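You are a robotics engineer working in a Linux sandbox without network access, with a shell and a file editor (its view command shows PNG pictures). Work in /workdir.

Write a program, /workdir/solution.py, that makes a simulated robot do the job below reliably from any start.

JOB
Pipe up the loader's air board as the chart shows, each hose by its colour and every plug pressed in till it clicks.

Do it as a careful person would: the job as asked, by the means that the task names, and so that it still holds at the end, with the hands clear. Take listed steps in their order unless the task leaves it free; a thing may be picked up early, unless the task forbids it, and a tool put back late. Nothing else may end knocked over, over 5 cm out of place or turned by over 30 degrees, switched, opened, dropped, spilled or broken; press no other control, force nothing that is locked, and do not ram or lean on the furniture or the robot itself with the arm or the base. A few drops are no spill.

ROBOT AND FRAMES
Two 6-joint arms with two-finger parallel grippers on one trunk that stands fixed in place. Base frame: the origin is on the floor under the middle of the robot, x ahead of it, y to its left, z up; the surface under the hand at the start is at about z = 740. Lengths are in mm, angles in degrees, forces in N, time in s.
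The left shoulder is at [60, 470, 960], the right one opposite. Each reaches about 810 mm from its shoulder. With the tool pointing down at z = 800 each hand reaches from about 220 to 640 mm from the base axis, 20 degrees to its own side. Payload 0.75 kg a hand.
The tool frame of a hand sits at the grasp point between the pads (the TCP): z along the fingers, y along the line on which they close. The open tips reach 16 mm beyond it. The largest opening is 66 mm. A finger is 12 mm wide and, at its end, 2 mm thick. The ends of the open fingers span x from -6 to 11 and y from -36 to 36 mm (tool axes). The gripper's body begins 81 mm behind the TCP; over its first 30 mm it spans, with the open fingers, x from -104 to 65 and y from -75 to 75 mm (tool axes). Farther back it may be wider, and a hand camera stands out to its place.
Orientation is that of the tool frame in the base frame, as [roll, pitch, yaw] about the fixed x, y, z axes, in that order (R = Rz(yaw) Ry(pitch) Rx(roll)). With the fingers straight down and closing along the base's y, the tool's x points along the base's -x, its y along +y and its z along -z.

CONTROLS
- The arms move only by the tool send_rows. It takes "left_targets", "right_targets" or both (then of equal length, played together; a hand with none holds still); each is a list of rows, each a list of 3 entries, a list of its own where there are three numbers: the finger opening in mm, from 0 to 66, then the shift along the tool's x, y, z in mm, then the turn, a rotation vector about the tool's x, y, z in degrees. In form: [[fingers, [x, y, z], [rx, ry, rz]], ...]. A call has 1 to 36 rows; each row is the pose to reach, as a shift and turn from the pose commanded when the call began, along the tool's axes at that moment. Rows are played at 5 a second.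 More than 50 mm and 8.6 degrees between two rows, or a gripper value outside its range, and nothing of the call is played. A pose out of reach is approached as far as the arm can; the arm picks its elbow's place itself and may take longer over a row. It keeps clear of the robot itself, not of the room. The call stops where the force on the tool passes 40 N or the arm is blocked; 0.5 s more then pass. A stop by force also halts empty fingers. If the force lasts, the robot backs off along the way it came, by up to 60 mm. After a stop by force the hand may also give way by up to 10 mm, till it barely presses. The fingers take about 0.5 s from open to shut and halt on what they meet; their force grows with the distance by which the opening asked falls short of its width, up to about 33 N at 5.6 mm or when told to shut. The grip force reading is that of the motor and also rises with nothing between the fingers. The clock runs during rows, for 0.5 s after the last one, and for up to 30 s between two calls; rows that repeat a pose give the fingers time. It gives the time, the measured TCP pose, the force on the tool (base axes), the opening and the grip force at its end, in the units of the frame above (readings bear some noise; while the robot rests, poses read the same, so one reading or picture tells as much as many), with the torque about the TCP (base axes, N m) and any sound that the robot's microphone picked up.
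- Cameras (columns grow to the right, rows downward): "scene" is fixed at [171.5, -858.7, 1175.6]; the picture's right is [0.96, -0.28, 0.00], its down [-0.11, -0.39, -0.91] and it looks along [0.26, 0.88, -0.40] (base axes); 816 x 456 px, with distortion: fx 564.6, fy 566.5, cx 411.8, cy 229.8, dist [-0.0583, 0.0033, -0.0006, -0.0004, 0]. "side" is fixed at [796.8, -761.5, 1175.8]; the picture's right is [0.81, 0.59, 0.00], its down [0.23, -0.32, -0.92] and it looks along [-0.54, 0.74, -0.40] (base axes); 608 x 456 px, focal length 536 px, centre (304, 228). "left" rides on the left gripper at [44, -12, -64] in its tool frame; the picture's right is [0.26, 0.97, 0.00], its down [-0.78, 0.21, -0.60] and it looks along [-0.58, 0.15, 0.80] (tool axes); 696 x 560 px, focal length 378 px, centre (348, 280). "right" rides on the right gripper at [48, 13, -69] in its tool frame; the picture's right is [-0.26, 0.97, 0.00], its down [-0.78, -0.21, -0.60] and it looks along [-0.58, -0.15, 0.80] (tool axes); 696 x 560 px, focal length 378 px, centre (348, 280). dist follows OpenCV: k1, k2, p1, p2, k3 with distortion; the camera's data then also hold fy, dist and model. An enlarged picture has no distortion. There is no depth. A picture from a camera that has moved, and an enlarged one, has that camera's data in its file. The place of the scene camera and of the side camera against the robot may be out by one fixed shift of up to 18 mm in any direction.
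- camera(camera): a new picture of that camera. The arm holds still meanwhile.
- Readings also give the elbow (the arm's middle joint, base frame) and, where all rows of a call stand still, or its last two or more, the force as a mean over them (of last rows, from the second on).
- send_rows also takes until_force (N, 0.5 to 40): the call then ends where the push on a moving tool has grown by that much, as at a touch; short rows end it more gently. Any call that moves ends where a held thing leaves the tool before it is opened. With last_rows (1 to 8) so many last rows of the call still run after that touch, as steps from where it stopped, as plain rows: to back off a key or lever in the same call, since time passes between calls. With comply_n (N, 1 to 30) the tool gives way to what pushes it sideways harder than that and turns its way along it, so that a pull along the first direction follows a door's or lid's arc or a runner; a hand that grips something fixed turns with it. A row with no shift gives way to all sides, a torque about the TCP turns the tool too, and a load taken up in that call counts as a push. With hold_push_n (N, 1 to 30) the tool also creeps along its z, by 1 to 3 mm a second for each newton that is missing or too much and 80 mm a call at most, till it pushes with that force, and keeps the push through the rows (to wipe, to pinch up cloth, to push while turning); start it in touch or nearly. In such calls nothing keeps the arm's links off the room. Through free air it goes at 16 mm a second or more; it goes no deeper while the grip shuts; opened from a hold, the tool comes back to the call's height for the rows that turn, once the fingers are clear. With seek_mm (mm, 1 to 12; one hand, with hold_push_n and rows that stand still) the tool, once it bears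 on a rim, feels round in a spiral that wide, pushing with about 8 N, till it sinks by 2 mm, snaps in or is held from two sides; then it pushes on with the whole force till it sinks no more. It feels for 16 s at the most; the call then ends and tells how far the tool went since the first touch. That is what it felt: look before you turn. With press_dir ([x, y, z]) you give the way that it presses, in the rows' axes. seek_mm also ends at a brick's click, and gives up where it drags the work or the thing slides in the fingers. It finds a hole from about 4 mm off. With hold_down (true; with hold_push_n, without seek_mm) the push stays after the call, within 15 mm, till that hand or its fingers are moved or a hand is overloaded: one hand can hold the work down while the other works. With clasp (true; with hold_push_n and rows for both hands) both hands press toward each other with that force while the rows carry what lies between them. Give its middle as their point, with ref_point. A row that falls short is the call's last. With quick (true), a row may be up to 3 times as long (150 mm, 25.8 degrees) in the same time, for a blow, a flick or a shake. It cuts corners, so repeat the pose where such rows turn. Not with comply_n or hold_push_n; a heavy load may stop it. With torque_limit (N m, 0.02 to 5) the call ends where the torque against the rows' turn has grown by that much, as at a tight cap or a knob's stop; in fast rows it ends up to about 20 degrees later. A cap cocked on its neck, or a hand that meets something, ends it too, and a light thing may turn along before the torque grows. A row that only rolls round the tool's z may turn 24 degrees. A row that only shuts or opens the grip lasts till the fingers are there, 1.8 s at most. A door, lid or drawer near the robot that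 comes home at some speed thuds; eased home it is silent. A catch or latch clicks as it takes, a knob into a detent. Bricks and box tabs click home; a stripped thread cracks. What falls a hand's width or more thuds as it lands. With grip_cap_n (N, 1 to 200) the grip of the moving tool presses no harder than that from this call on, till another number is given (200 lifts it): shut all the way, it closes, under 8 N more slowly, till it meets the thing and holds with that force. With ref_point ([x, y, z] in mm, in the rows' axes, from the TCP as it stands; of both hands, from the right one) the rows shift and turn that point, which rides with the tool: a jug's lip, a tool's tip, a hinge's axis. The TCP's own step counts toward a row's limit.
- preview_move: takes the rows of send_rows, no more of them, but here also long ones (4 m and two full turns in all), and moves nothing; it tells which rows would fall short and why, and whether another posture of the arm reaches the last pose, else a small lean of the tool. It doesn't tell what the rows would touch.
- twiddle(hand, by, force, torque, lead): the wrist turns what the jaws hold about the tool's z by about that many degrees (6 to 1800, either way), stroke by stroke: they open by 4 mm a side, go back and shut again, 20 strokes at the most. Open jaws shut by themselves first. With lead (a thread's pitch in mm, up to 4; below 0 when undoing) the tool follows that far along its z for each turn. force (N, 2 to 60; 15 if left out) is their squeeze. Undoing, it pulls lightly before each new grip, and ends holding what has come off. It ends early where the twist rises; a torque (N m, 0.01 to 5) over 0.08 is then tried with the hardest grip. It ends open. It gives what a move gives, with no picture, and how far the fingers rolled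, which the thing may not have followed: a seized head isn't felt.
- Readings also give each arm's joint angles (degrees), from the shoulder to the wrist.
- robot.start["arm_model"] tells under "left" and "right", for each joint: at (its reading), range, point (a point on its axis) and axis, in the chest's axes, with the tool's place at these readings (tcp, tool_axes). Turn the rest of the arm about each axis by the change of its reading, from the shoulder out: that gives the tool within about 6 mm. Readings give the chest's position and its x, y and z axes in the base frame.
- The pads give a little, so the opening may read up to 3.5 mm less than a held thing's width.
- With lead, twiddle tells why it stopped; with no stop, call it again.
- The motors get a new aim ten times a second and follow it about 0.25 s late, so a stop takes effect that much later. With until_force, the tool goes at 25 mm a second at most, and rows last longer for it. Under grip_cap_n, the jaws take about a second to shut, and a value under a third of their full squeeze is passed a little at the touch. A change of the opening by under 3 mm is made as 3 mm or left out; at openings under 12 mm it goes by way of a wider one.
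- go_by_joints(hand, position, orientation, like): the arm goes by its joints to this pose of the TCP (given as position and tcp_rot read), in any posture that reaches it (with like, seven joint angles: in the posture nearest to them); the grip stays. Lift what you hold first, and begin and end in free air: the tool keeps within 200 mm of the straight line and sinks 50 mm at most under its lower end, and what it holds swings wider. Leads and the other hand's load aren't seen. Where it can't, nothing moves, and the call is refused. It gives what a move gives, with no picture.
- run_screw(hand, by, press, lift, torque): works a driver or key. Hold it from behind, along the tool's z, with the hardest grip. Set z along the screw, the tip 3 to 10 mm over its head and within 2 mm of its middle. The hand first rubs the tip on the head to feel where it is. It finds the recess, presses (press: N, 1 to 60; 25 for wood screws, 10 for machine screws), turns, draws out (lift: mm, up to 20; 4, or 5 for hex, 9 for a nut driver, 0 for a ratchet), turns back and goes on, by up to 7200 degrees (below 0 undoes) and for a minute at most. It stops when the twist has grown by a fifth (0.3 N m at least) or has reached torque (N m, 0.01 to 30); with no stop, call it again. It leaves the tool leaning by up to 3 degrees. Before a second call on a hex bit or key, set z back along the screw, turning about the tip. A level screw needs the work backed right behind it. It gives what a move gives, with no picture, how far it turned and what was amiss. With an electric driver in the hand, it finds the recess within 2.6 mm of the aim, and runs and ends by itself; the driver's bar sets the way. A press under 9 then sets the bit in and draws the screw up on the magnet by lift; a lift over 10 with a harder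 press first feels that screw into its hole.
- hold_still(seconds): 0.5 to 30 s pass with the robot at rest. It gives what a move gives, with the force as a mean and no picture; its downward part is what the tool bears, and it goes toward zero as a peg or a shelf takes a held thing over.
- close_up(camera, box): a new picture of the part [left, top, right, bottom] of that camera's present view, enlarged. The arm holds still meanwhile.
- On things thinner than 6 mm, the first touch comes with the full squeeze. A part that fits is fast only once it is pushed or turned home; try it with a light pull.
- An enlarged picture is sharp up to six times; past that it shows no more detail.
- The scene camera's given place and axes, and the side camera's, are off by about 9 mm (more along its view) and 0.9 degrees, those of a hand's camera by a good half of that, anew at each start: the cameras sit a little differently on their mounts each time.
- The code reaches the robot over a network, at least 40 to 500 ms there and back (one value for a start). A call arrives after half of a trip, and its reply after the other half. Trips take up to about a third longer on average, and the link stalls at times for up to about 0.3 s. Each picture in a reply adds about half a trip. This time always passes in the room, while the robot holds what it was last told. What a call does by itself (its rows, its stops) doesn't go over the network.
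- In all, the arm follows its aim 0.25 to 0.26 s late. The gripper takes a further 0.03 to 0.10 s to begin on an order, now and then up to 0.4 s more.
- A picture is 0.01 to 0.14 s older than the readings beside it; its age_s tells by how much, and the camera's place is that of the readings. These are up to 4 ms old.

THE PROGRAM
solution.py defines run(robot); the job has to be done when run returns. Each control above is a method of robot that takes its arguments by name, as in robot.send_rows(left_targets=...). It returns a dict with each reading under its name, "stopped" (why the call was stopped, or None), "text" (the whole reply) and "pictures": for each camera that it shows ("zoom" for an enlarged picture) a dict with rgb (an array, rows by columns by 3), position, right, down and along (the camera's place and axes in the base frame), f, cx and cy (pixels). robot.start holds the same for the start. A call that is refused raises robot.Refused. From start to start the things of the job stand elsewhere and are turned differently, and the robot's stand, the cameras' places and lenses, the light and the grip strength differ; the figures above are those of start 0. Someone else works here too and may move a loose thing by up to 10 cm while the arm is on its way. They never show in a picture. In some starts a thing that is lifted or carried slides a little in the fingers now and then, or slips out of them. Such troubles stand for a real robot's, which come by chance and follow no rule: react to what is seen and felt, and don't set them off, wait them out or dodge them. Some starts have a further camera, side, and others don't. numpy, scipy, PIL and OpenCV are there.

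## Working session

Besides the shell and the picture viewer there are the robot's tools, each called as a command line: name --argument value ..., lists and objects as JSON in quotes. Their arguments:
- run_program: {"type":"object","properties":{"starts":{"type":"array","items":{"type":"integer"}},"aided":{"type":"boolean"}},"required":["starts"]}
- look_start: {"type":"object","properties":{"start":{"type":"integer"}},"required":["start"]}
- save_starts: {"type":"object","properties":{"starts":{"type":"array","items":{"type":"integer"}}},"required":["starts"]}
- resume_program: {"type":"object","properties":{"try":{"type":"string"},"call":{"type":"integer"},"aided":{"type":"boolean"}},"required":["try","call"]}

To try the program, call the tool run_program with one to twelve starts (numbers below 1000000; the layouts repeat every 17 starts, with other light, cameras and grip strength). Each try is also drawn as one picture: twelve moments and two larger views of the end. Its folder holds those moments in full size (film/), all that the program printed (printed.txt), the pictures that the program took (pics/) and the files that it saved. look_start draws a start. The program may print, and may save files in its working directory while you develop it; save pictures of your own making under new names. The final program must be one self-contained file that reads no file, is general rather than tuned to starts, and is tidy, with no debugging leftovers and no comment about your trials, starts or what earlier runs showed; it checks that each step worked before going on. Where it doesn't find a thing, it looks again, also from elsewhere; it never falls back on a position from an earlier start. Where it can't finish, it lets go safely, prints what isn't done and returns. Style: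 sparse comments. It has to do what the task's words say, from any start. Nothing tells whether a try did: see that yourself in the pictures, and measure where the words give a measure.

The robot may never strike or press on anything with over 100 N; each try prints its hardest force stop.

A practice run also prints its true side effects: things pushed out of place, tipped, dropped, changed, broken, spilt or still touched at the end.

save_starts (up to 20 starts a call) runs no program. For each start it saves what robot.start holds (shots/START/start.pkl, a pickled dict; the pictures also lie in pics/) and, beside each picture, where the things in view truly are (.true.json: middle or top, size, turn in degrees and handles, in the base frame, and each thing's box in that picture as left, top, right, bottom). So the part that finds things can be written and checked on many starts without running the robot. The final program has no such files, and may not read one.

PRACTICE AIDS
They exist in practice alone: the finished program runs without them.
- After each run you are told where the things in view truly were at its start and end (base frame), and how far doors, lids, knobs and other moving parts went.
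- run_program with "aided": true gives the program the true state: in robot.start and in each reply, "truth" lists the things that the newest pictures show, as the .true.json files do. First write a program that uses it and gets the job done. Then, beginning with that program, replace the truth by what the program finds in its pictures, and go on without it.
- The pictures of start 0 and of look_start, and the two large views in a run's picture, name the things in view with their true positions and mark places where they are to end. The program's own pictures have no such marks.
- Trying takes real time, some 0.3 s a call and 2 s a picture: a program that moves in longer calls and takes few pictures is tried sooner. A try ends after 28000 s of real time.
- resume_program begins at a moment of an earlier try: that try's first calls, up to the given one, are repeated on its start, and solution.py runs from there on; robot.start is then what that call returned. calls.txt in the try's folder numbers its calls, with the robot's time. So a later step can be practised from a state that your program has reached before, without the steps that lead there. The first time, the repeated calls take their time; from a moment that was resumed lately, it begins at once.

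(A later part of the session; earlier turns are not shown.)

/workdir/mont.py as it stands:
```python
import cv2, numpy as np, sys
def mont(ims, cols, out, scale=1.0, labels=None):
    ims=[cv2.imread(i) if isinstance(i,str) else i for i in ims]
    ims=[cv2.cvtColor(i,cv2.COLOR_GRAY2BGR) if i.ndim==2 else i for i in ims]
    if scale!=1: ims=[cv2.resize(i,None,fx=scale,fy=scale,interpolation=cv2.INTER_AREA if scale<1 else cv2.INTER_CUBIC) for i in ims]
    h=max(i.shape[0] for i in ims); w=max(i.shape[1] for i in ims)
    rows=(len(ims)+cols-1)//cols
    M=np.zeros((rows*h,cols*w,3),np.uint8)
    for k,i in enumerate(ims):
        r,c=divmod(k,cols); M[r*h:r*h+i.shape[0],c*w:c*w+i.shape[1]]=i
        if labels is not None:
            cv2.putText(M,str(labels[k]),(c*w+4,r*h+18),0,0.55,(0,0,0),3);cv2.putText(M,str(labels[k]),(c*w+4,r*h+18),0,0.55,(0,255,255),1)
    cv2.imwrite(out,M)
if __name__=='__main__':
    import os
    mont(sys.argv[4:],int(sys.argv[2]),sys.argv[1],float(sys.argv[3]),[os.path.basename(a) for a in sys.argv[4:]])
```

run_program --starts '[0]' --aided true

```text
start 0: the program ran to its end; ended at 6 s after 8 calls; force stops 0; side effects: none; picture: runs/002_start0/film.png
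truly, at the start (base frame, mm): blue air hose middle [335.0, 99.0, 744.0]; blue hose plug middle [431.0, 145.0, 747.0], turned -92.0 degrees; blue hose plug middle [428.0, 49.0, 747.0], turned -92.0 degrees; black air hose middle [330.0, 271.0, 744.0]; black hose plug middle [426.0, 318.0, 747.0], turned -91.0 degrees; black hose plug middle [424.0, 222.0, 747.0], turned -91.0 degrees; red air hose middle [249.0, -237.0, 744.0]; red hose plug middle [291.0, -141.0, 748.0], turned -51.0 degrees; red hose plug middle [352.0, -215.0, 747.0], turned -51.0 degrees; green air hose middle [334.0, -367.0, 744.0]; green hose plug middle [430.0, -323.0, 747.0], turned -92.0 degrees; green hose plug middle [426.0, -419.0, 747.0], turned -92.0 degrees; yellow air hose middle [344.0, -117.0, 744.0]; yellow hose plug middle [430.0, -105.0, 747.0], turned -94.0 degrees; yellow hose plug middle [424.0, -200.0, 747.0], turned -94.0 degrees
truly, at the end (base frame, mm): blue air hose middle [335.0, 99.0, 744.0]; blue hose plug middle [431.0, 145.0, 747.0], turned -92.0 degrees; blue hose plug middle [428.0, 49.0, 747.0], turned -92.0 degrees; black air hose middle [330.0, 271.0, 744.0]; black hose plug middle [426.0, 318.0, 747.0], turned -91.0 degrees; black hose plug middle [424.0, 222.0, 747.0], turned -91.0 degrees; red air hose middle [249.0, -237.0, 744.0]; red hose plug middle [291.0, -141.0, 748.0], turned -51.0 degrees; red hose plug middle [352.0, -215.0, 747.0], turned -51.0 degrees; green air hose middle [334.0, -367.0, 744.0]; green hose plug middle [430.0, -323.0, 747.0], turned -92.0 degrees; green hose plug middle [426.0, -419.0, 747.0], turned -92.0 degrees; yellow air hose middle [344.0, -117.0, 744.0]; yellow hose plug middle [430.0, -105.0, 747.0], turned -94.0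 degrees; yellow hose plug middle [424.0, -200.0, 747.0], turned -94.0 degrees
ulder); short by 2.0 mm and 35.0 degrees; another posture of the arm reaches the last pose)', 'truth': [{'name': 'blue air hose', 'centre': [335.0, 99.0, 744.0], 'corners': [[289.0, 70.0, 743.0], [406.0, 49.0, 747.0], [409.0, 145.0, 747.0], [294.0, 129.0, 743.0]], 'top_z': 747.0}, {'name': 'blue hose plug', 'centre': [431.0, 145.0, 747.0], 'size': [15.0, 15.0, 49.0], 'yaw': -92.0, 'tilt': 90, 'foot_top_z': [740.0, 755.0]}, {'name': 'blue hose plug', 'centre': [428.0, 49.0, 747.0], 'size': [15.0, 15.0, 49.0], 'yaw': -92.0, 'tilt': 90, 'foot_top_z': [740.0, 755.0]}, {'name': 'black air hose', 'centre': [330.0, 271.0, 744.0], 'corners': [[283.0, 304.0, 743.0], [289.0, 236.0, 743.0], [402.0, 222.0, 747.0], [403.0, 318.0, 747.0]], 'top_z': 747.0}, {'name': 'black hose plug', 'centre': [426.0, 318.0, 747.0], 'size': [15.0, 15.0, 49.0], 'yaw': -91.0, 'tilt': 90, 'foot_top_z': [740.0, 755.0]}, {'name': 'black hose plug', 'centre': [424.0, 222.0, 747.0], 'size': [15.0, 15.0, 49.0], 'yaw': -91.0, 'tilt': 90, 'foot_top_z': [740.0, 755.0]}, {'name': 'red air hose', 'centre': [249.0, -237.0, 744.0], 'corners': [[199.0, -236.0, 743.0], [226.0, -289.0, 743.0], [335.0, -229.0, 747.0], [274.0, -155.0, 747.0]], 'top_z': 747.0}, {'name': 'red hose plug', 'centre': [291.0, -141.0, 748.0], 'size': [15.0, 15.0, 49.0], 'yaw': -51.0, 'tilt': 90, 'foot_top_z': [740.0, 755.0]}, {'name': 'red hose plug', 'centre': [352.0, -215.0, 747.0], 'size': [15.0, 15.0, 49.0], 'yaw': -51.0, 'tilt': 90, 'foot_top_z': [740.0, 755.0]}, {'name': 'green air hose', 'centre': [334.0, -367.0, 744.0], 'corners': [[292.0, -402.0, 743.0], [404.0, -418.0, 747.0], [408.0, -322.0, 747.0], [287.0, -333.0, 743.0]], 'top_z': 747.0}, {'name': 'green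 hose plug', 'centre': [430.0, -323.0, 747.0], 'size': [15.0, 15.0, 49.0], 'yaw': -92.0, 'tilt': 90, 'foot_top_z': [740.0, 755.0]}, {'name': 'green hose plug', 'centre': [426.0, -419.0, 747.0], 'size': [15.0, 15.0, 49.0], 'yaw': -92.0, 'tilt': 90, 'foot_top_z': [740.0, 755.0]}, {'name': 'yellow air hose', 'centre': [344.0, -117.0, 744.0], 'corners': [[298.0, -90.0, 743.0], [402.0, -199.0, 747.0], [408.0, -103.0, 747.0], [316.0, -54.0, 743.0]], 'top_z': 747.0}, {'name': 'yellow hose plug', 'centre': [430.0, -105.0, 747.0], 'size': [15.0, 15.0, 49.0], 'yaw': -94.0, 'tilt': 90, 'foot_top_z': [740.0, 755.0]}, {'name': 'yellow hose plug', 'centre': [424.0, -200.0, 747.0], 'size': [15.0, 15.0, 49.0], 'yaw': -94.0, 'tilt': 90, 'foot_top_z': [740.0, 755.0]}], 'pictures': {}}
```

```bash
cd /workdir; ls -R runs | head -50; cut -c1-900 runs/002_start0/printed.txt; cat runs/002_start0/calls.txt; python3 mont.py tmp/a.png 3 0.75 $(ls runs/002_start0/pics/*.png | grep -v 000_)
```

```text
runs:
002_start0

runs/002_start0:
calls.txt
film
film.png
pics
printed.txt
solution.py

runs/002_start0/film:
00_0s.png
01_0s.png
02_0s.png
03_5s.png
04_5s.png
05_5s.png
06_5s.png
07_5s.png
08_5s.png
09_6s.png
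10_6s.png
11_6s.png

runs/002_start0/pics:
000_left.json
000_left.png
000_right.json
000_right.png
000_scene.json
000_scene.png
000_side.json
000_side.png
001_zoom.json
001_zoom.png
002_zoom.json
002_zoom.png
003_zoom.json
003_zoom.png
004_zoom.json
004_zoom.png
005_zoom.json
005_zoom.png
007_right.json
007_right.png
{'position': array([ 355. ,  114.4, 1034.1]), 'right': array([-0.2545,  0.9669,  0.0166]), 'down': array([0.7813, 0.1955, 0.5928]), 'along': array([ 0.5699,  0.1638, -0.8052]), 'f': 1315.7, 'cx': 236.6, 'cy': 245.2, 'age_s': 0.038} (560, 696, 3) ['stopped', 'text', '3.48 times; it has an f, cx and cy of its own', 'truth', 'pictures'] ['zoom']
clock: 4.4
left_position: [398.3, 126.2, 970.5]
left_tcp_rot: [179.3, -0.6, 180.0]
left_wrist_force: [-5.3, 5.6, -3.4]
left_mean force: [-5.53, 5.84, -2.43]
left_moment: [-0.09, -0.06, 0.01]
left_opening: 66.0
left_gripper_force: 0.0
left_joint angles: [45.5, 26.5, 0.0, 69.5, 0.0, 84.9, 45.4]
left_elbow: [191.0, 336.1, 1202.1]
right_position: [357.6, -217.3, 1035.6]
right_tcp_rot: [-179.6, -0.6, -179.8]
right_wrist_force: [1.2, 1.5, 1.7]
right_mean force: [1.03, 1.53, 1.05]
right_moment: [-0.05, -0.07, -0.02]
right_opening: 14.9
right_gripper_force: 0.0
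right_joint angles: [40.3, 6.6, 0.0, 86.5, 0.1, 87.7, 40.1]
right_elbow: [131.2, -410.0, 1251.0]
right joints allow a turn about the tool's z of: [130.0, -210.0]
chest position: [-0.1, 0.1, 959.9]
chest axes: [[1.0, 0.0, 0.0], [0.0, 1.0, 0.0], [0.0, 0.0, 1.0]] ['stopped', 'text', 'clock', 'left_position', 'left_tcp_rot', 'left_wrist_force', 'left_mean force', 'left_moment', 'left_opening', 'left_gripper_force', 'left_joint angles', 'left_elbow', 'right_position', 'right_tcp_rot', 'right_wrist_force', 'right_mean force', 'right_moment', 'right_opening', 'right_gripper_force', 'right_joint angles', 'right_elbow', "right joints allow a turn about the tool's z of", 'chest position', 'chest axes', 'truth', 'pictures'] []
taken ['stopped', 'text', 'taken', 'truth', 'pictures'] ['right']
{'stopped': None, 'text': 'right hand would fall short: row 1 (row 1: joint 6 at its end (1 is at the shoulder); short by 2.0 mm and 35.0 degrees; another posture of the arm reaches the last pose)', 'right hand would fall short': 'row 1 (row 1: joint 6 at its end (1 is at the shoulder); short by 2.0 mm and 35.0 degrees; another posture of the arm reaches the last pose)', 'truth': [{'name': 'blue air hose', 'centre': [335.0, 99.0, 744.0], 'corners': [[289.0, 70.0, 743.0], [406.0, 49.0, 747.0], [409.0, 145.0, 747.0], [294.0, 129.0, 743.0]], 'top_z': 747.0}, {'name': 'blue hose plug', 'centre': [431.0, 145.0, 747.0], 'size': [15.0, 15.0, 49.0], 'yaw': -92.0, 'tilt': 90, 'foot_top_z': [740.0, 755.0]}, {'name': 'blue hose plug', 'centre': [428.0, 49.0, 747.0], 'size': [15.0, 15.0, 49.0], 'yaw': -92.0, 'tilt': 90, 'foot_top_z': [740.0, 755.0]}, {'name': 'black air hose', 'centre': [330.0, 271.
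1 0.2 s close_up
2 0.8 s close_up
3 1.4 s close_up
4 2.0 s close_up
5 2.6 s close_up
6 4.4 s send_rows
7 4.9 s camera
8 5.4 s preview_move
```

View /workdir/tmp/a.png

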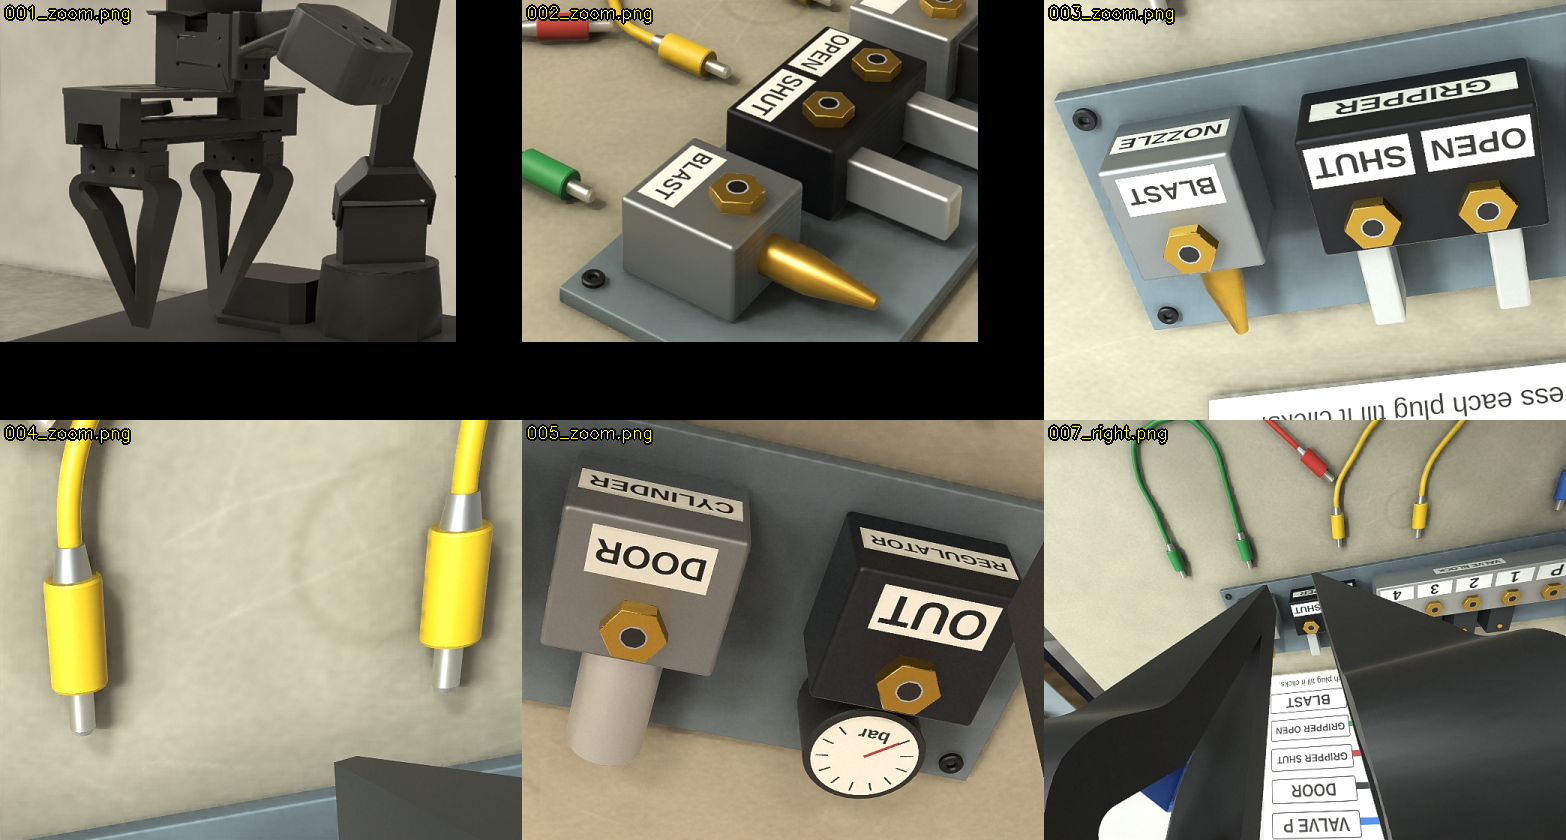

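```bash
cd /workdir; cat > base.py <<'E'
import numpy as np, cv2, pickle, os
from scipy.spatial.transform import Rotation as Rot

def rot(v): return Rot.from_rotvec(np.asarray(v,float),degrees=True).as_matrix()
def rotvec(R): return Rot.from_matrix(R).as_rotvec(degrees=True)
def pose(R=np.eye(3),p=(0,0,0)):
    T=np.eye(4); T[:3,:3]=R; T[:3,3]=p; return T
inv=np.linalg.inv
def unit(v): return np.asarray(v,float)/np.linalg.norm(v)
DOWN=np.diag([-1.,1,-1])
def aim(az,tilt,flip=False):
    R=rot([0,0,az])@rot([0,-tilt,0])@DOWN
    return R@rot([0,0,180]) if flip else R
TOOL=rot([0,90,0])@rot([0,0,0])
def fk(side,q):
    s=1 if side=='right' else -1
    R=rot([0,0,s*q[0]])@rot([0,q[1],0]); p=np.array([60,-470.*s,960])+R@[59.55,0,300]
    R=R@rot([0,q[2]-90,0]); p=p+R@[300,0,0]
    R=R@rot([s*q[3],0,0])@rot([0,q[4],0])@rot([s*q[5],0,0])@TOOL
    return pose(R,p+R[:,2]*199.8)
def ik(side,T,near=None):
    s=1 if side=='right' else -1
    w=T[:3,3]-T[:3,2]*199.8-[60,-470.*s,960]
    az=np.degrees(np.arctan2(w[1],w[0])); r=np.hypot(w[0],w[1]); d=np.linalg.norm(w); a=np.hypot(59.55,300)
    if d>a+300-1: return None
    q1=np.degrees(np.arctan2(r,w[2])-np.arccos((a*a+d*d-9e4)/(2*a*d))-np.arctan2(59.55,300))
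    q2=np.degrees(np.pi-np.arccos((a*a+9e4-d*d)/(600*a))+np.arctan2(59.55,300))
    R=(rot([0,0,az])@rot([0,q1+q2-90,0])).T@T[:3,:3]@TOOL.T
    e=Rot.from_matrix(R).as_euler('XYX',degrees=True)
    wrap=lambda x:(x+180)%360-180
    sols=[np.array([s*az,q1,q2,s*e[0],e[1],s*e[2]]),np.array([s*az,q1,q2,wrap(s*e[0]+180),-e[1],wrap(s*e[2]+180)])]
    if near is None: return sols[0]
    return min(sols,key=lambda q:np.abs(q-near).sum())
class Bot:
    def __init__(s,robot):
        s.r=robot; s.st=dict(robot.start); s.log=[]; s.truth=robot.start.get('truth')
    def T(s,h): return pose(Rot.from_euler('xyz',s.st[h+'_tcp_rot'],degrees=True).as_matrix(),s.st[h+'_position'])
    def q(s,h): return np.delete(np.array(s.st[h+'_joint angles']),2)
    def upd(s,r):
        s.st.update(r)
        if 'truth' in r: s.truth=r['truth']
        if r.get('stopped'): print('STOPPED',r['stopped'])
        for k in r:
            if 'sound' in k or 'heard' in k: print('SOUND',k,r[k])
        return r
    def rows(s,h,rows,**kw): return s.upd(s.r.send_rows(**{h+'_targets':rows},**kw))
    def path(s,h,Ts,g,**kw):
        T0=s.T(h)
        for i in range(0,len(Ts),36):
            ch=Ts[i:i+36]; rel=[inv(T0)@T for T in ch]
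            r=s.rows(h,[[g,D[:3,3].tolist(),rotvec(D[:3,:3]).tolist()] for D in rel],**kw)
            T0=ch[-1]
            if r['stopped']: break
        return r
    def line(s,h,T,g,step=35,turn=7,hold=0,**kw):
        T0=s.T(h); v=rotvec(T0[:3,:3].T@T[:3,:3]); d=T[:3,3]-T0[:3,3]
        n=int(max(1,np.ceil(np.linalg.norm(d)/step),np.ceil(np.linalg.norm(v)/turn)))
        Ts=[pose(T0[:3,:3]@rot(v*k/n),T0[:3,3]+d*k/n) for k in range(1,n+1)]
        return s.path(h,Ts+[Ts[-1]]*hold,g,**kw)
    def joint(s,h,T,g):
        q0=s.q(h); q1=ik(h,T)
        for n in range(1,200):
            Ts=[fk(h,q0+(q1-q0)*k/n) for k in range(n+1)]
            D=[inv(a)@b for a,b in zip(Ts,Ts[1:])]
            if max(np.linalg.norm(d[:3,3]) for d in D)<42 and max(np.linalg.norm(rotvec(d[:3,:3])) for d in D)<8: break
        return s.path(h,Ts[1:],g)
    def pic(s,cam,box=None,tag=''):
        r=s.r.camera(camera=cam) if box is None else s.r.close_up(camera=cam,box=box)
        if 'truth' in r: s.truth=r['truth']
        p=r['pictures'][cam if box is None else 'zoom']
        s.log.append(dict(cam=cam,box=box,tag=tag,pic=p,st={k:v for k,v in s.st.items() if k!='pictures'},truth=s.truth))
        return p
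    def save(s,n='log.pkl'): pickle.dump(s.log,open(n,'wb'))
E
python3 -c "
from base import *
d=pickle.load(open('shots/0/start.pkl','rb'))
class R: start=d
b=Bot(R)
np.set_printoptions(precision=2,suppress=True)
for h in ['left','right']:
    print(b.T(h)-fk(h,b.q(h)), ik(h,b.T(h)),b.q(h))
for y in [-350,-250,-150,-50,50]:
  for az in [0,15,30]:
    print(y,az,ik('right',pose(aim(az,55),[530,y,815])))
for p,az in [((430,-420),0),((310,-500),-17),((410,100),-10),((410,10),-14),((291,-141),39),((453,-56),-26),((400,-463),22)]:
    print(p,az,ik('right',pose(aim(az,35,True),[*p,757])))
"
cat > solution.py <<'E'
import sys; sys.path.insert(0,'/workdir')
from base import *
def run(robot):
    np.set_printoptions(precision=1,suppress=True)
    print(os.getcwd())
    b=Bot(robot)
    b.joint('left',pose(aim(0,0),[330,450,1050]),66)
    for h,s in [('right',-1),('left',1)]:
        P=[(aim(0,-20),[470,250,1000]),(aim(0,-20),[470,100,1000]),(aim(0,-10),[440,20,950]),(aim(0,0),[440,0,880]),(aim(0,0),[440,120,880]),(aim(0,0),[440,250,880]),
           (aim(0,25),[400,250,880]),(aim(0,55),[500,250,860]),(aim(0,55),[500,140,860]),(aim(-15*s,55),[500,30,860]),(aim(0,25),[400,50,900]),(aim(0,0),[330,150,1050]),
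           (aim(0,30,True),[400,150,950]),(aim(0,30,True),[400,30,900]),(aim(0,35,True),[400,150,830]),(aim(0,35,True),[400,300,830]),(aim(0,30,True),[400,300,1000]),(aim(0,0),[330,450,1050])]
        for R,p in P:
            T=pose(R,[p[0],p[1]*s,p[2]])
            if ik(h,T) is None: print('no ik',p); continue
            b.joint(h,T,66)
            D=b.T(h)
            print(h,p,b.q(h),D[:3,3]-T[:3,3],rotvec(D[:3,:3]@R.T),b.st[h+'_wrist_force'])
            b.rows(h,[[66,[0,0,0],[0,0,0]]])
            print('    ',b.T(h)[:3,3]-D[:3,3])
            b.pic(h)
    b.save()
E
```

```text
[[-0.   -0.    0.    0.24]
 [-0.   -0.    0.    0.42]
 [-0.    0.   -0.    0.17]
 [ 0.    0.    0.    0.  ]] [45.47 26.45 69.75 -0.06 84.58 45.48] [45.5 26.5 69.7  0.  84.6 45.4]
[[-0.   -0.    0.   -0.01]
 [-0.   -0.   -0.   -0.12]
 [-0.   -0.   -0.    0.12]
 [ 0.    0.    0.    0.  ]] [40.33  6.54 86.45  0.02 87.64 40.13] [40.3  6.6 86.4  0.1 87.7 40.1]
-350 0 [  21.39   27.95  125.14 -144.6    31.05  161.33]
-350 15 [  13.98   27.25  126.83  178.28   29.09 -179.08]
-350 30 [   6.63   28.08  124.81  141.47   31.44 -159.72]
-250 0 [  35.68   32.72  113.94 -116.72   32.34  143.18]
-250 15 [  29.66   30.84  118.27 -151.73   25.96  162.73]
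-250 30 [  22.83   30.56  118.92  165.96   24.93 -171.35]
-150 0 [ 46.25  40.34  96.97 -92.66  36.32 124.23]
-150 15 [  41.67   37.23  103.8  -119.54   25.    138.09]
-150 30 [  35.96   35.83  106.9  -164.22   18.23  168.4 ]
-50 0 [ 53.89  51.71  72.71 -73.16  43.75 105.45]
-50 15 [ 50.45  46.82  83.04 -88.48  28.37 110.48]
-50 30 [  45.85   44.12   88.8  -117.53   14.61  127.56]
50 0 [ 59.5   77.58  19.47 -53.71  61.12  77.57]
50 15 [ 56.85  62.57  50.13 -61.75  38.35  82.77]
50 30 [ 53.16  57.04  61.57 -66.08  20.64  78.42]
(430, -420) 0 [  11.08   24.26  139.74 -160.73   19.51   -9.12]
(310, -500) -17 [   1.43   20.57  163.39 -163.17   38.77    2.  ]
(410, 100) -10 None
(410, 10) -14 [ 64.81  61.19  54.86 -39.32  62.63 -82.94]
(291, -141) 39 [  61.08   26.65  132.72 -134.08   17.46  -26.19]
(453, -56) -26 [ 58.01  58.07  61.37 -39.83  62.95 -76.53]
(400, -463) 22 [ -8.74  22.8  144.62 135.93  24.93  15.31]
```

run_program --starts '[0]' --aided true

```text
start 0: the program ran to its end; ended at 125 s after 91 calls; force stops 0; side effects: none; picture: runs/003_start0/film.png
truly, at the start (base frame, mm): blue air hose middle [335.0, 99.0, 744.0]; blue hose plug middle [431.0, 145.0, 747.0], turned -92.0 degrees; blue hose plug middle [428.0, 49.0, 747.0], turned -92.0 degrees; black air hose middle [330.0, 271.0, 744.0]; black hose plug middle [426.0, 318.0, 747.0], turned -91.0 degrees; black hose plug middle [424.0, 222.0, 747.0], turned -91.0 degrees; red air hose middle [249.0, -237.0, 744.0]; red hose plug middle [291.0, -141.0, 748.0], turned -51.0 degrees; red hose plug middle [352.0, -215.0, 747.0], turned -51.0 degrees; green air hose middle [334.0, -367.0, 744.0]; green hose plug middle [430.0, -323.0, 747.0], turned -92.0 degrees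; green hose plug middle [426.0, -419.0, 747.0], turned -92.0 degrees; yellow air hose middle [344.0, -117.0, 744.0]; yellow hose plug middle [430.0, -105.0, 747.0], turned -94.0 degrees; yellow hose plug middle [424.0, -200.0, 747.0], turned -94.0 degrees
truly, at the end (base frame, mm): blue air hose middle [335.0, 99.0, 744.0]; blue hose plug middle [431.0, 145.0, 747.0], turned -92.0 degrees; blue hose plug middle [428.0, 49.0, 747.0], turned -92.0 degrees; black air hose middle [330.0, 271.0, 744.0]; black hose plug middle [426.0, 318.0, 747.0], turned -91.0 degrees; black hose plug middle [424.0, 222.0, 747.0], turned -91.0 degrees; red air hose middle [249.0, -237.0, 744.0]; red hose plug middle [291.0, -141.0, 748.0], turned -51.0 degrees; red hose plug middle [352.0, -215.0, 747.0], turned -51.0 degrees; green air hose middle [334.0, -367.0, 744.0]; green hose plug middle [430.0, -323.0, 747.0], turned -92.0 degrees; green hose plug middle [426.0, -419.0, 747.0], turned -92.0 degrees; yellow air hose middle [344.0, -117.0, 744.0]; yellow hose plug middle [430.0, -105.0, 747.0], turned -94.0 degrees; yellow hose plug middle [424.0, -200.0, 747.0], turned -94.0 degrees
, -5.8]
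     [-0.6 -1.1 -0.3]
right [400, 300, 830] [ 36.8  11.  134.9 -78.5  20.  -70.6] [2.4 2.5 1.6] [ 0.8 -0.2  0.1] [8.8, 8.5, -6.0]
     [-0.9 -1.6 -0.5]
right [400, 300, 1000] [  34.9   -9.6  118.3  -22.4   48.5 -133.6] [-0.8 -3.2 -4.3] [-0.2  0.3  0. ] [-0.7, 1.1, -8.7]
     [-0.4  0.7  1.1]
right [330, 450, 1050] [  4.3 -16.7 109.6   0.6  87.2   3.8] [-0.7  2.3 -0.7] [0.6 0.1 0.4] [1.1, 0.9, -8.3]
     [0.  0.5 0.6]
left [470, 250, 1000] [ 24.3  35.   51.6   8.1 111.3  26. ] [-2.5  7.3  1.3] [ 0.4 -0.5 -0. ] [-24.3, 10.6, -8.5]
     [ 0.5 -0.6 -0.5]
no ik [470, 100, 1000]
no ik [440, 20, 950]
no ik [440, 0, 880]
left [440, 120, 880] [42.5 37.6 67.1  0.4 75.1 42.2] [ 3.8 -2.9  5.8] [-0.4  0.  -0.1] [3.6, -3.3, 5.7]
     [-0.1 -0.8 -1.2]
left [440, 250, 880] [30.9 24.9 93.4  0.  63.5 30.9] [ -4.1  -4.6 -15. ] [0.9 1.6 0.1] [15.7, -10.8, -2.5]
     [-0.4  1.5 -0.6]
left [400, 250, 880] [ 40.4   8.2 119.5 -28.2  36.5  61.4] [2.6 2.1 3.9] [0.5 0.  0.6] [12.2, -9.6, -3.5]
     [-0.7  0.7  0. ]
left [500, 250, 860] [  38.8   20.7  120.6 -106.9   32.4  134.6] [-2.6 -0.3 13.2] [-0.8 -0.8  0.1] [-11.2, 6.7, 5.4]
     [ 1.3 -1.3 -0.1]
left [500, 140, 860] [ 49.9  32.6 101.3 -86.   38.6 118.8] [-0.8  1.6 -2.4] [-0.1  0.  -0.4] [-9.0, 12.3, 4.9]
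     [ 0.5 -1.4 -0.9]
left [500, 30, 860] [ 54.7  41.3  83.8 -78.   33.2 101.2] [ 0.5  1.9 -0.9] [ 0.7 -0.2  0.6] [-10.2, 14.0, 4.5]
     [ 0.3 -1.2  0. ]
left [400, 50, 900] [ 58.5  33.9  78.6 -25.4  58.3  69.2] [  0.7   4.8 -20.9] [ 2.   0.7 -0.5] [0.9, 1.8, -8.0]
     [-1.  -0.8  0.7]
left [330, 150, 1050] [50.2 11.5 77.3  0.  90.8 50.3] [-1.7 -2.6 -1.1] [-0.3 -0.3  0.1] [-0.2, -0.3, -7.1]
     [-0.6  0.8  1.3]
left [400, 150, 950] [  52.7   11.1   99.2  -29.6   53.  -111.6] [ 2.6  0.4 17. ] [-1.6 -0.6  0.7] [5.7, -7.2, 3.9]
     [-0.3 -0.1 -0.3]
left [400, 30, 900] [  61.4   33.2   77.4  -31.6   57.7 -104.9] [-2.1  4.4  0.3] [ 0.1 -0.4 -0.7] [-8.8, 18.0, -0.9]
     [ 0.3 -1.4 -1. ]
left [400, 150, 830] [ 55.2  27.3 108.6 -52.7  36.5 -83.5] [ -0.5  -3.4 -11.8] [1.4 1.  0.3] [8.6, -13.8, -7.9]
     [-0.4  0.9 -0.1]
left [400, 300, 830] [ 37.   11.1 134.3 -76.7  20.2 -71.9] [ 4.1 -5.2  3.1] [-1.1 -0.1  0.2] [9.2, -7.8, -6.8]
     [-0.3  1.4  0. ]
left [400, 300, 1000] [  35.3  -10.4  119.9  -22.9   48.1 -133. ] [-6.8  4.6 -8. ] [ 0.3  0.4 -0.2] [-0.2, -0.1, -9.9]
     [-1.   0.3  1.7]
left [330, 450, 1050] [  3.5 -16.3 109.2   0.9  87.2   2.9] [ 1.4  0.1 -0.6] [-0.9  0.2 -0.6] [-0.1, -0.8, -8.9]
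     [ 0.2 -0.1  1.4]
```

```bash
cd /workdir; ls runs/003_start0; head -3 runs/003_start0/printed.txt; python3 mont.py tmp/a.png 4 0.6 $(ls runs/003_start0/pics/*right.png | grep -v 000_ | head -14)
```

```text
calls.txt
film
film.png
log.pkl
pics
printed.txt
solution.py
/workdir/runs/003_start0
right [470, 250, 1000] [ 25.   35.9  50.3   8.9 111.2  27. ] [-2.3  2.2 -0.7] [ 0.2 -0.6 -0.2] [-21.5, -9.5, -7.1]
     [ 1.   0.1 -0.3]
```

View /workdir/tmp/a.png

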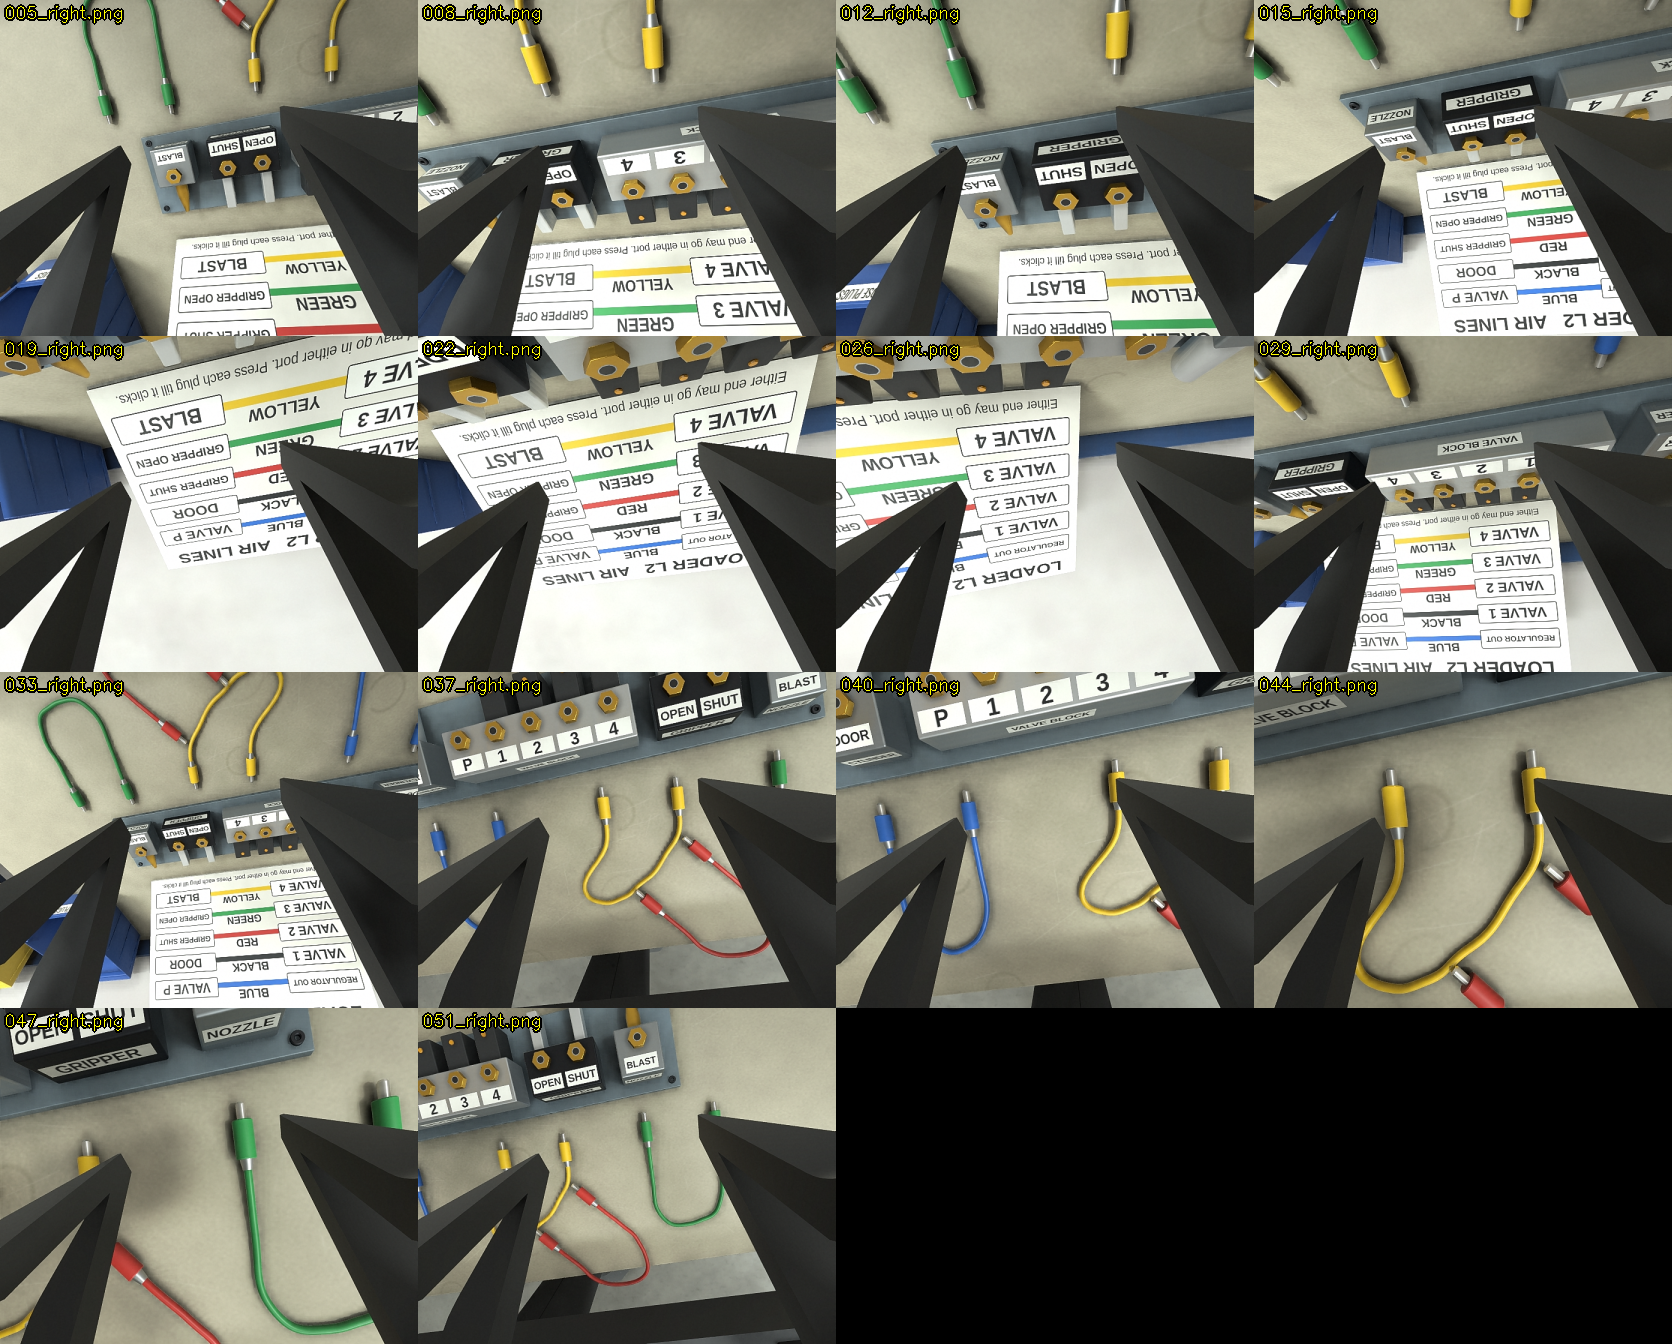

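```bash
cd /workdir; cat > solution.py <<'E'
import sys; sys.path.insert(0,'/workdir')
from base import *
def run(robot):
    np.set_printoptions(precision=1,suppress=True)
    b=Bot(robot)
    b.pic('scene')
    for x in (235,335,435):
        b.pic('scene',[x,268+(x-235)//8,x+136,268+(x-235)//8+76])
    h='left'
    for y in (300,200,100):
        b.joint(h,pose(aim(-10,40,True),[490,y,900]),66); b.rows(h,[[66,[0,0,0],[0,0,0]]]*10); b.pic(h); b.pic(h,[150,0,498,280])
    b.joint(h,pose(aim(0,35,True),[425,370,830]),40)
    h='right'
    for y in (-100,0):
        b.joint(h,pose(aim(20,40,True),[490,y,900]),66); b.rows(h,[[66,[0,0,0],[0,0,0]]]*10); b.pic(h); b.pic(h,[150,0,498,280])
    b.joint(h,pose(aim(20,40,True),[400,-300,1000]),66)
    for k in range(8):
        print(b.st['clock'],b.T(h)[:3,3],b.q(h),b.st[h+'_wrist_force'])
        b.upd(robot.hold_still(seconds=[1,1,2,2,4,8,16,1][k]))
    h='left'
    def go(T,g):
        for k in range(3):
            b.line(h,T,g,hold=10)
            print(b.T(h)[:3,3]-T[:3,3],b.st[h+'_wrist_force'])
    go(pose(aim(0,35,True),[425,370,790]),40); b.pic(h)
    go(pose(aim(0,35,True),[425,370,757]),40); b.pic(h)
    b.rows(h,[[0,[0,0,0],[0,0,0]]]*4); print(b.st[h+'_opening'],b.st[h+'_gripper_force']); b.pic(h)
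    b.line(h,pose(aim(0,35,True),[425,370,850]),0); b.pic('side'); b.pic(h)
    b.joint(h,pose(aim(0,55),[425,370,870]),0); b.pic('side'); b.pic(h)
    b.joint(h,pose(aim(0,55),[500,330,840]),0); b.pic('side'); b.pic(h); b.pic('scene')
    print([t for t in b.truth if 'black' in t['name']])
    b.joint(h,pose(aim(0,55),[480,330,1020]),0); b.pic('side')
    print([t for t in b.truth if 'black' in t['name']])
    b.save()
E
```

```text
(no output)
```

run_program --starts '[9]' --aided true

```text
start 9: the program ran to its end; ended at 106 s after 56 calls; force stops 1, the hardest at 41 N; side effects: none; picture: runs/004_start9/film.png
truly, at the start (base frame, mm): blue air hose middle [284.0, 75.0, 746.0]; blue hose plug middle [352.0, 146.0, 747.0], turned -73.0 degrees; blue hose plug middle [388.0, 81.0, 748.0], turned -62.0 degrees; black air hose middle [338.0, 416.0, 744.0]; black hose plug middle [432.0, 466.0, 747.0], turned -89.0 degrees; black hose plug middle [433.0, 370.0, 747.0], turned -89.0 degrees; red air hose middle [328.0, -142.0, 749.0]; red hose plug middle [413.0, -92.0, 747.0], turned -79.0 degrees; red hose plug middle [431.0, -186.0, 747.0], turned -80.0 degrees; green air hose middle [257.0, -202.0, 744.0]; green hose plug middle [362.0, -192.0, 747.0], turned -112.0 degrees; green hose plug middle [327.0, -281.0, 747.0], turned -112.0 degrees; yellow air hose middle [303.0, 66.0, 744.0]; yellow hose plug middle [409.0, 102.0, 747.0], turned -100.0 degrees; yellow hose plug middle [377.0, -21.0, 747.0], turned -115.0 degrees
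truly, at the end (base frame, mm): blue air hose middle [284.0, 75.0, 746.0]; blue hose plug middle [352.0, 146.0, 747.0], turned -73.0 degrees; blue hose plug middle [388.0, 81.0, 748.0], turned -62.0 degrees; black air hose middle [348.0, 410.0, 744.0]; black hose plug middle [443.0, 457.0, 748.0], turned -90.0 degrees; black hose plug middle [442.0, 369.0, 748.0], turned -85.0 degrees; red air hose middle [328.0, -142.0, 749.0]; red hose plug middle [413.0, -92.0, 747.0], turned -79.0 degrees; red hose plug middle [431.0, -186.0, 747.0], turned -80.0 degrees; green air hose middle [257.0, -202.0, 744.0]; green hose plug middle [362.0, -192.0, 747.0], turned -112.0 degrees; green hose plug middle [327.0, -281.0, 747.0], turned -112.0 degrees; yellow air hose middle [303.0, 66.0, 744.0]; yellow hose plug middle [409.0, 102.0, 747.0], turned -100.0 degrees; yellow hose plug middle [377.0, -21.0, 747.0], turned -115.0 degrees; hose chart middle [776.0, 156.0, 873.0], turned -97.0 degrees
36.8 [ 400.5 -296.3  996.3] [  30.4  -15.   127.4  -13.3   29.4 -160.5] [8.8, 7.4, 0.8]
38.4 [ 399.4 -297.5  995.7] [  30.3  -15.3  127.8  -13.3   29.4 -160.6] [8.4, 6.5, 1.4]
40.0 [ 399.2 -297.7  995.6] [  30.3  -15.3  127.8  -13.3   29.3 -160.6] [8.4, 5.8, -0.4]
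42.6 [ 399.  -297.9  995.5] [  30.3  -15.4  127.9  -13.3   29.3 -160.6] [7.8, 5.3, 0.1]
45.2 [ 398.8 -298.   995.3] [  30.3  -15.4  127.9  -13.3   29.3 -160.6] [6.2, 5.2, -0.6]
49.9 [ 398.6 -298.2  995.4] [  30.3  -15.5  128.   -13.3   29.2 -160.6] [6.1, 4.7, -1.3]
58.5 [ 398.3 -298.5  996. ] [  30.2  -15.6  128.1  -13.2   29.2 -160.6] [4.5, 2.4, -1.2]
75.1 [ 398.3 -298.5  997. ] [  30.2  -15.8  128.1  -13.2   29.2 -160.6] [2.7, 1.9, 0.1]
[ 3.2 -1.7  7.5] [-0.1, -0.6, 4.0]
[ 0.   1.2 -0.3] [1.3, 2.4, 4.1]
[-1.4  1.9 -1.3] [-4.9, 3.0, 3.1]
[ 4.1 -3.5 13.4] [-16.0, 5.8, 27.3]
STOPPED stopped in row 2 (left hand): the force on the tool passed its limit at 41 N (the readings are from after the stop); the commanded pose is now the measured one
[ 5.7 -3.9 13.9] [2.4, -1.8, 3.2]
[ 6.5  2.7 11.8] [-10.5, 5.5, 18.1]
0.0 22.9
[{'name': 'black air hose', 'centre': [348.0, 410.0, 744.0], 'corners': [[301.0, 441.0, 743.0], [307.0, 373.0, 743.0], [420.0, 367.0, 747.0], [420.0, 457.0, 747.0]], 'top_z': 747.0}, {'name': 'black hose plug', 'centre': [443.0, 457.0, 748.0], 'size': [15.0, 15.0, 49.0], 'yaw': -90.0, 'tilt': 90, 'foot_top_z': [740.0, 755.0]}, {'name': 'black hose plug', 'centre': [442.0, 369.0, 748.0], 'size': [15.0, 15.0, 49.0], 'yaw': -85.0, 'tilt': 90, 'foot_top_z': [740.0, 755.0]}]
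[{'name': 'black air hose', 'centre': [348.0, 410.0, 744.0], 'corners': [[301.0, 441.0, 743.0], [307.0, 373.0, 743.0], [420.0, 367.0, 747.0], [420.0, 457.0, 747.0]], 'top_z': 747.0}, {'name': 'black hose plug', 'centre': [443.0, 457.0, 748.0], 'size': [15.0, 15.0, 49.0], 'yaw': -90.0, 'tilt': 90, 'foot_top_z': [740.0, 755.0]}, {'name': 'black hose plug', 'centre': [442.0, 369.0, 748.0], 'size': [15.0, 15.0, 49.0], 'yaw': -85.0, 'tilt': 90, 'foot_top_z': [740.0, 755.0]}]
```

```bash
cd /workdir; head -12 runs/004_start9/printed.txt; python3 mont.py tmp/a.png 4 0.6 $(ls runs/004_start9/pics/*.png | tail -11)
```

```text
36.8 [ 400.5 -296.3  996.3] [  30.4  -15.   127.4  -13.3   29.4 -160.5] [8.8, 7.4, 0.8]
38.4 [ 399.4 -297.5  995.7] [  30.3  -15.3  127.8  -13.3   29.4 -160.6] [8.4, 6.5, 1.4]
40.0 [ 399.2 -297.7  995.6] [  30.3  -15.3  127.8  -13.3   29.3 -160.6] [8.4, 5.8, -0.4]
42.6 [ 399.  -297.9  995.5] [  30.3  -15.4  127.9  -13.3   29.3 -160.6] [7.8, 5.3, 0.1]
45.2 [ 398.8 -298.   995.3] [  30.3  -15.4  127.9  -13.3   29.3 -160.6] [6.2, 5.2, -0.6]
49.9 [ 398.6 -298.2  995.4] [  30.3  -15.5  128.   -13.3   29.2 -160.6] [6.1, 4.7, -1.3]
58.5 [ 398.3 -298.5  996. ] [  30.2  -15.6  128.1  -13.2   29.2 -160.6] [4.5, 2.4, -1.2]
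75.1 [ 398.3 -298.5  997. ] [  30.2  -15.8  128.1  -13.2   29.2 -160.6] [2.7, 1.9, 0.1]
[ 3.2 -1.7  7.5] [-0.1, -0.6, 4.0]
[ 0.   1.2 -0.3] [1.3, 2.4, 4.1]
[-1.4  1.9 -1.3] [-4.9, 3.0, 3.1]
[ 4.1 -3.5 13.4] [-16.0, 5.8, 27.3]
```

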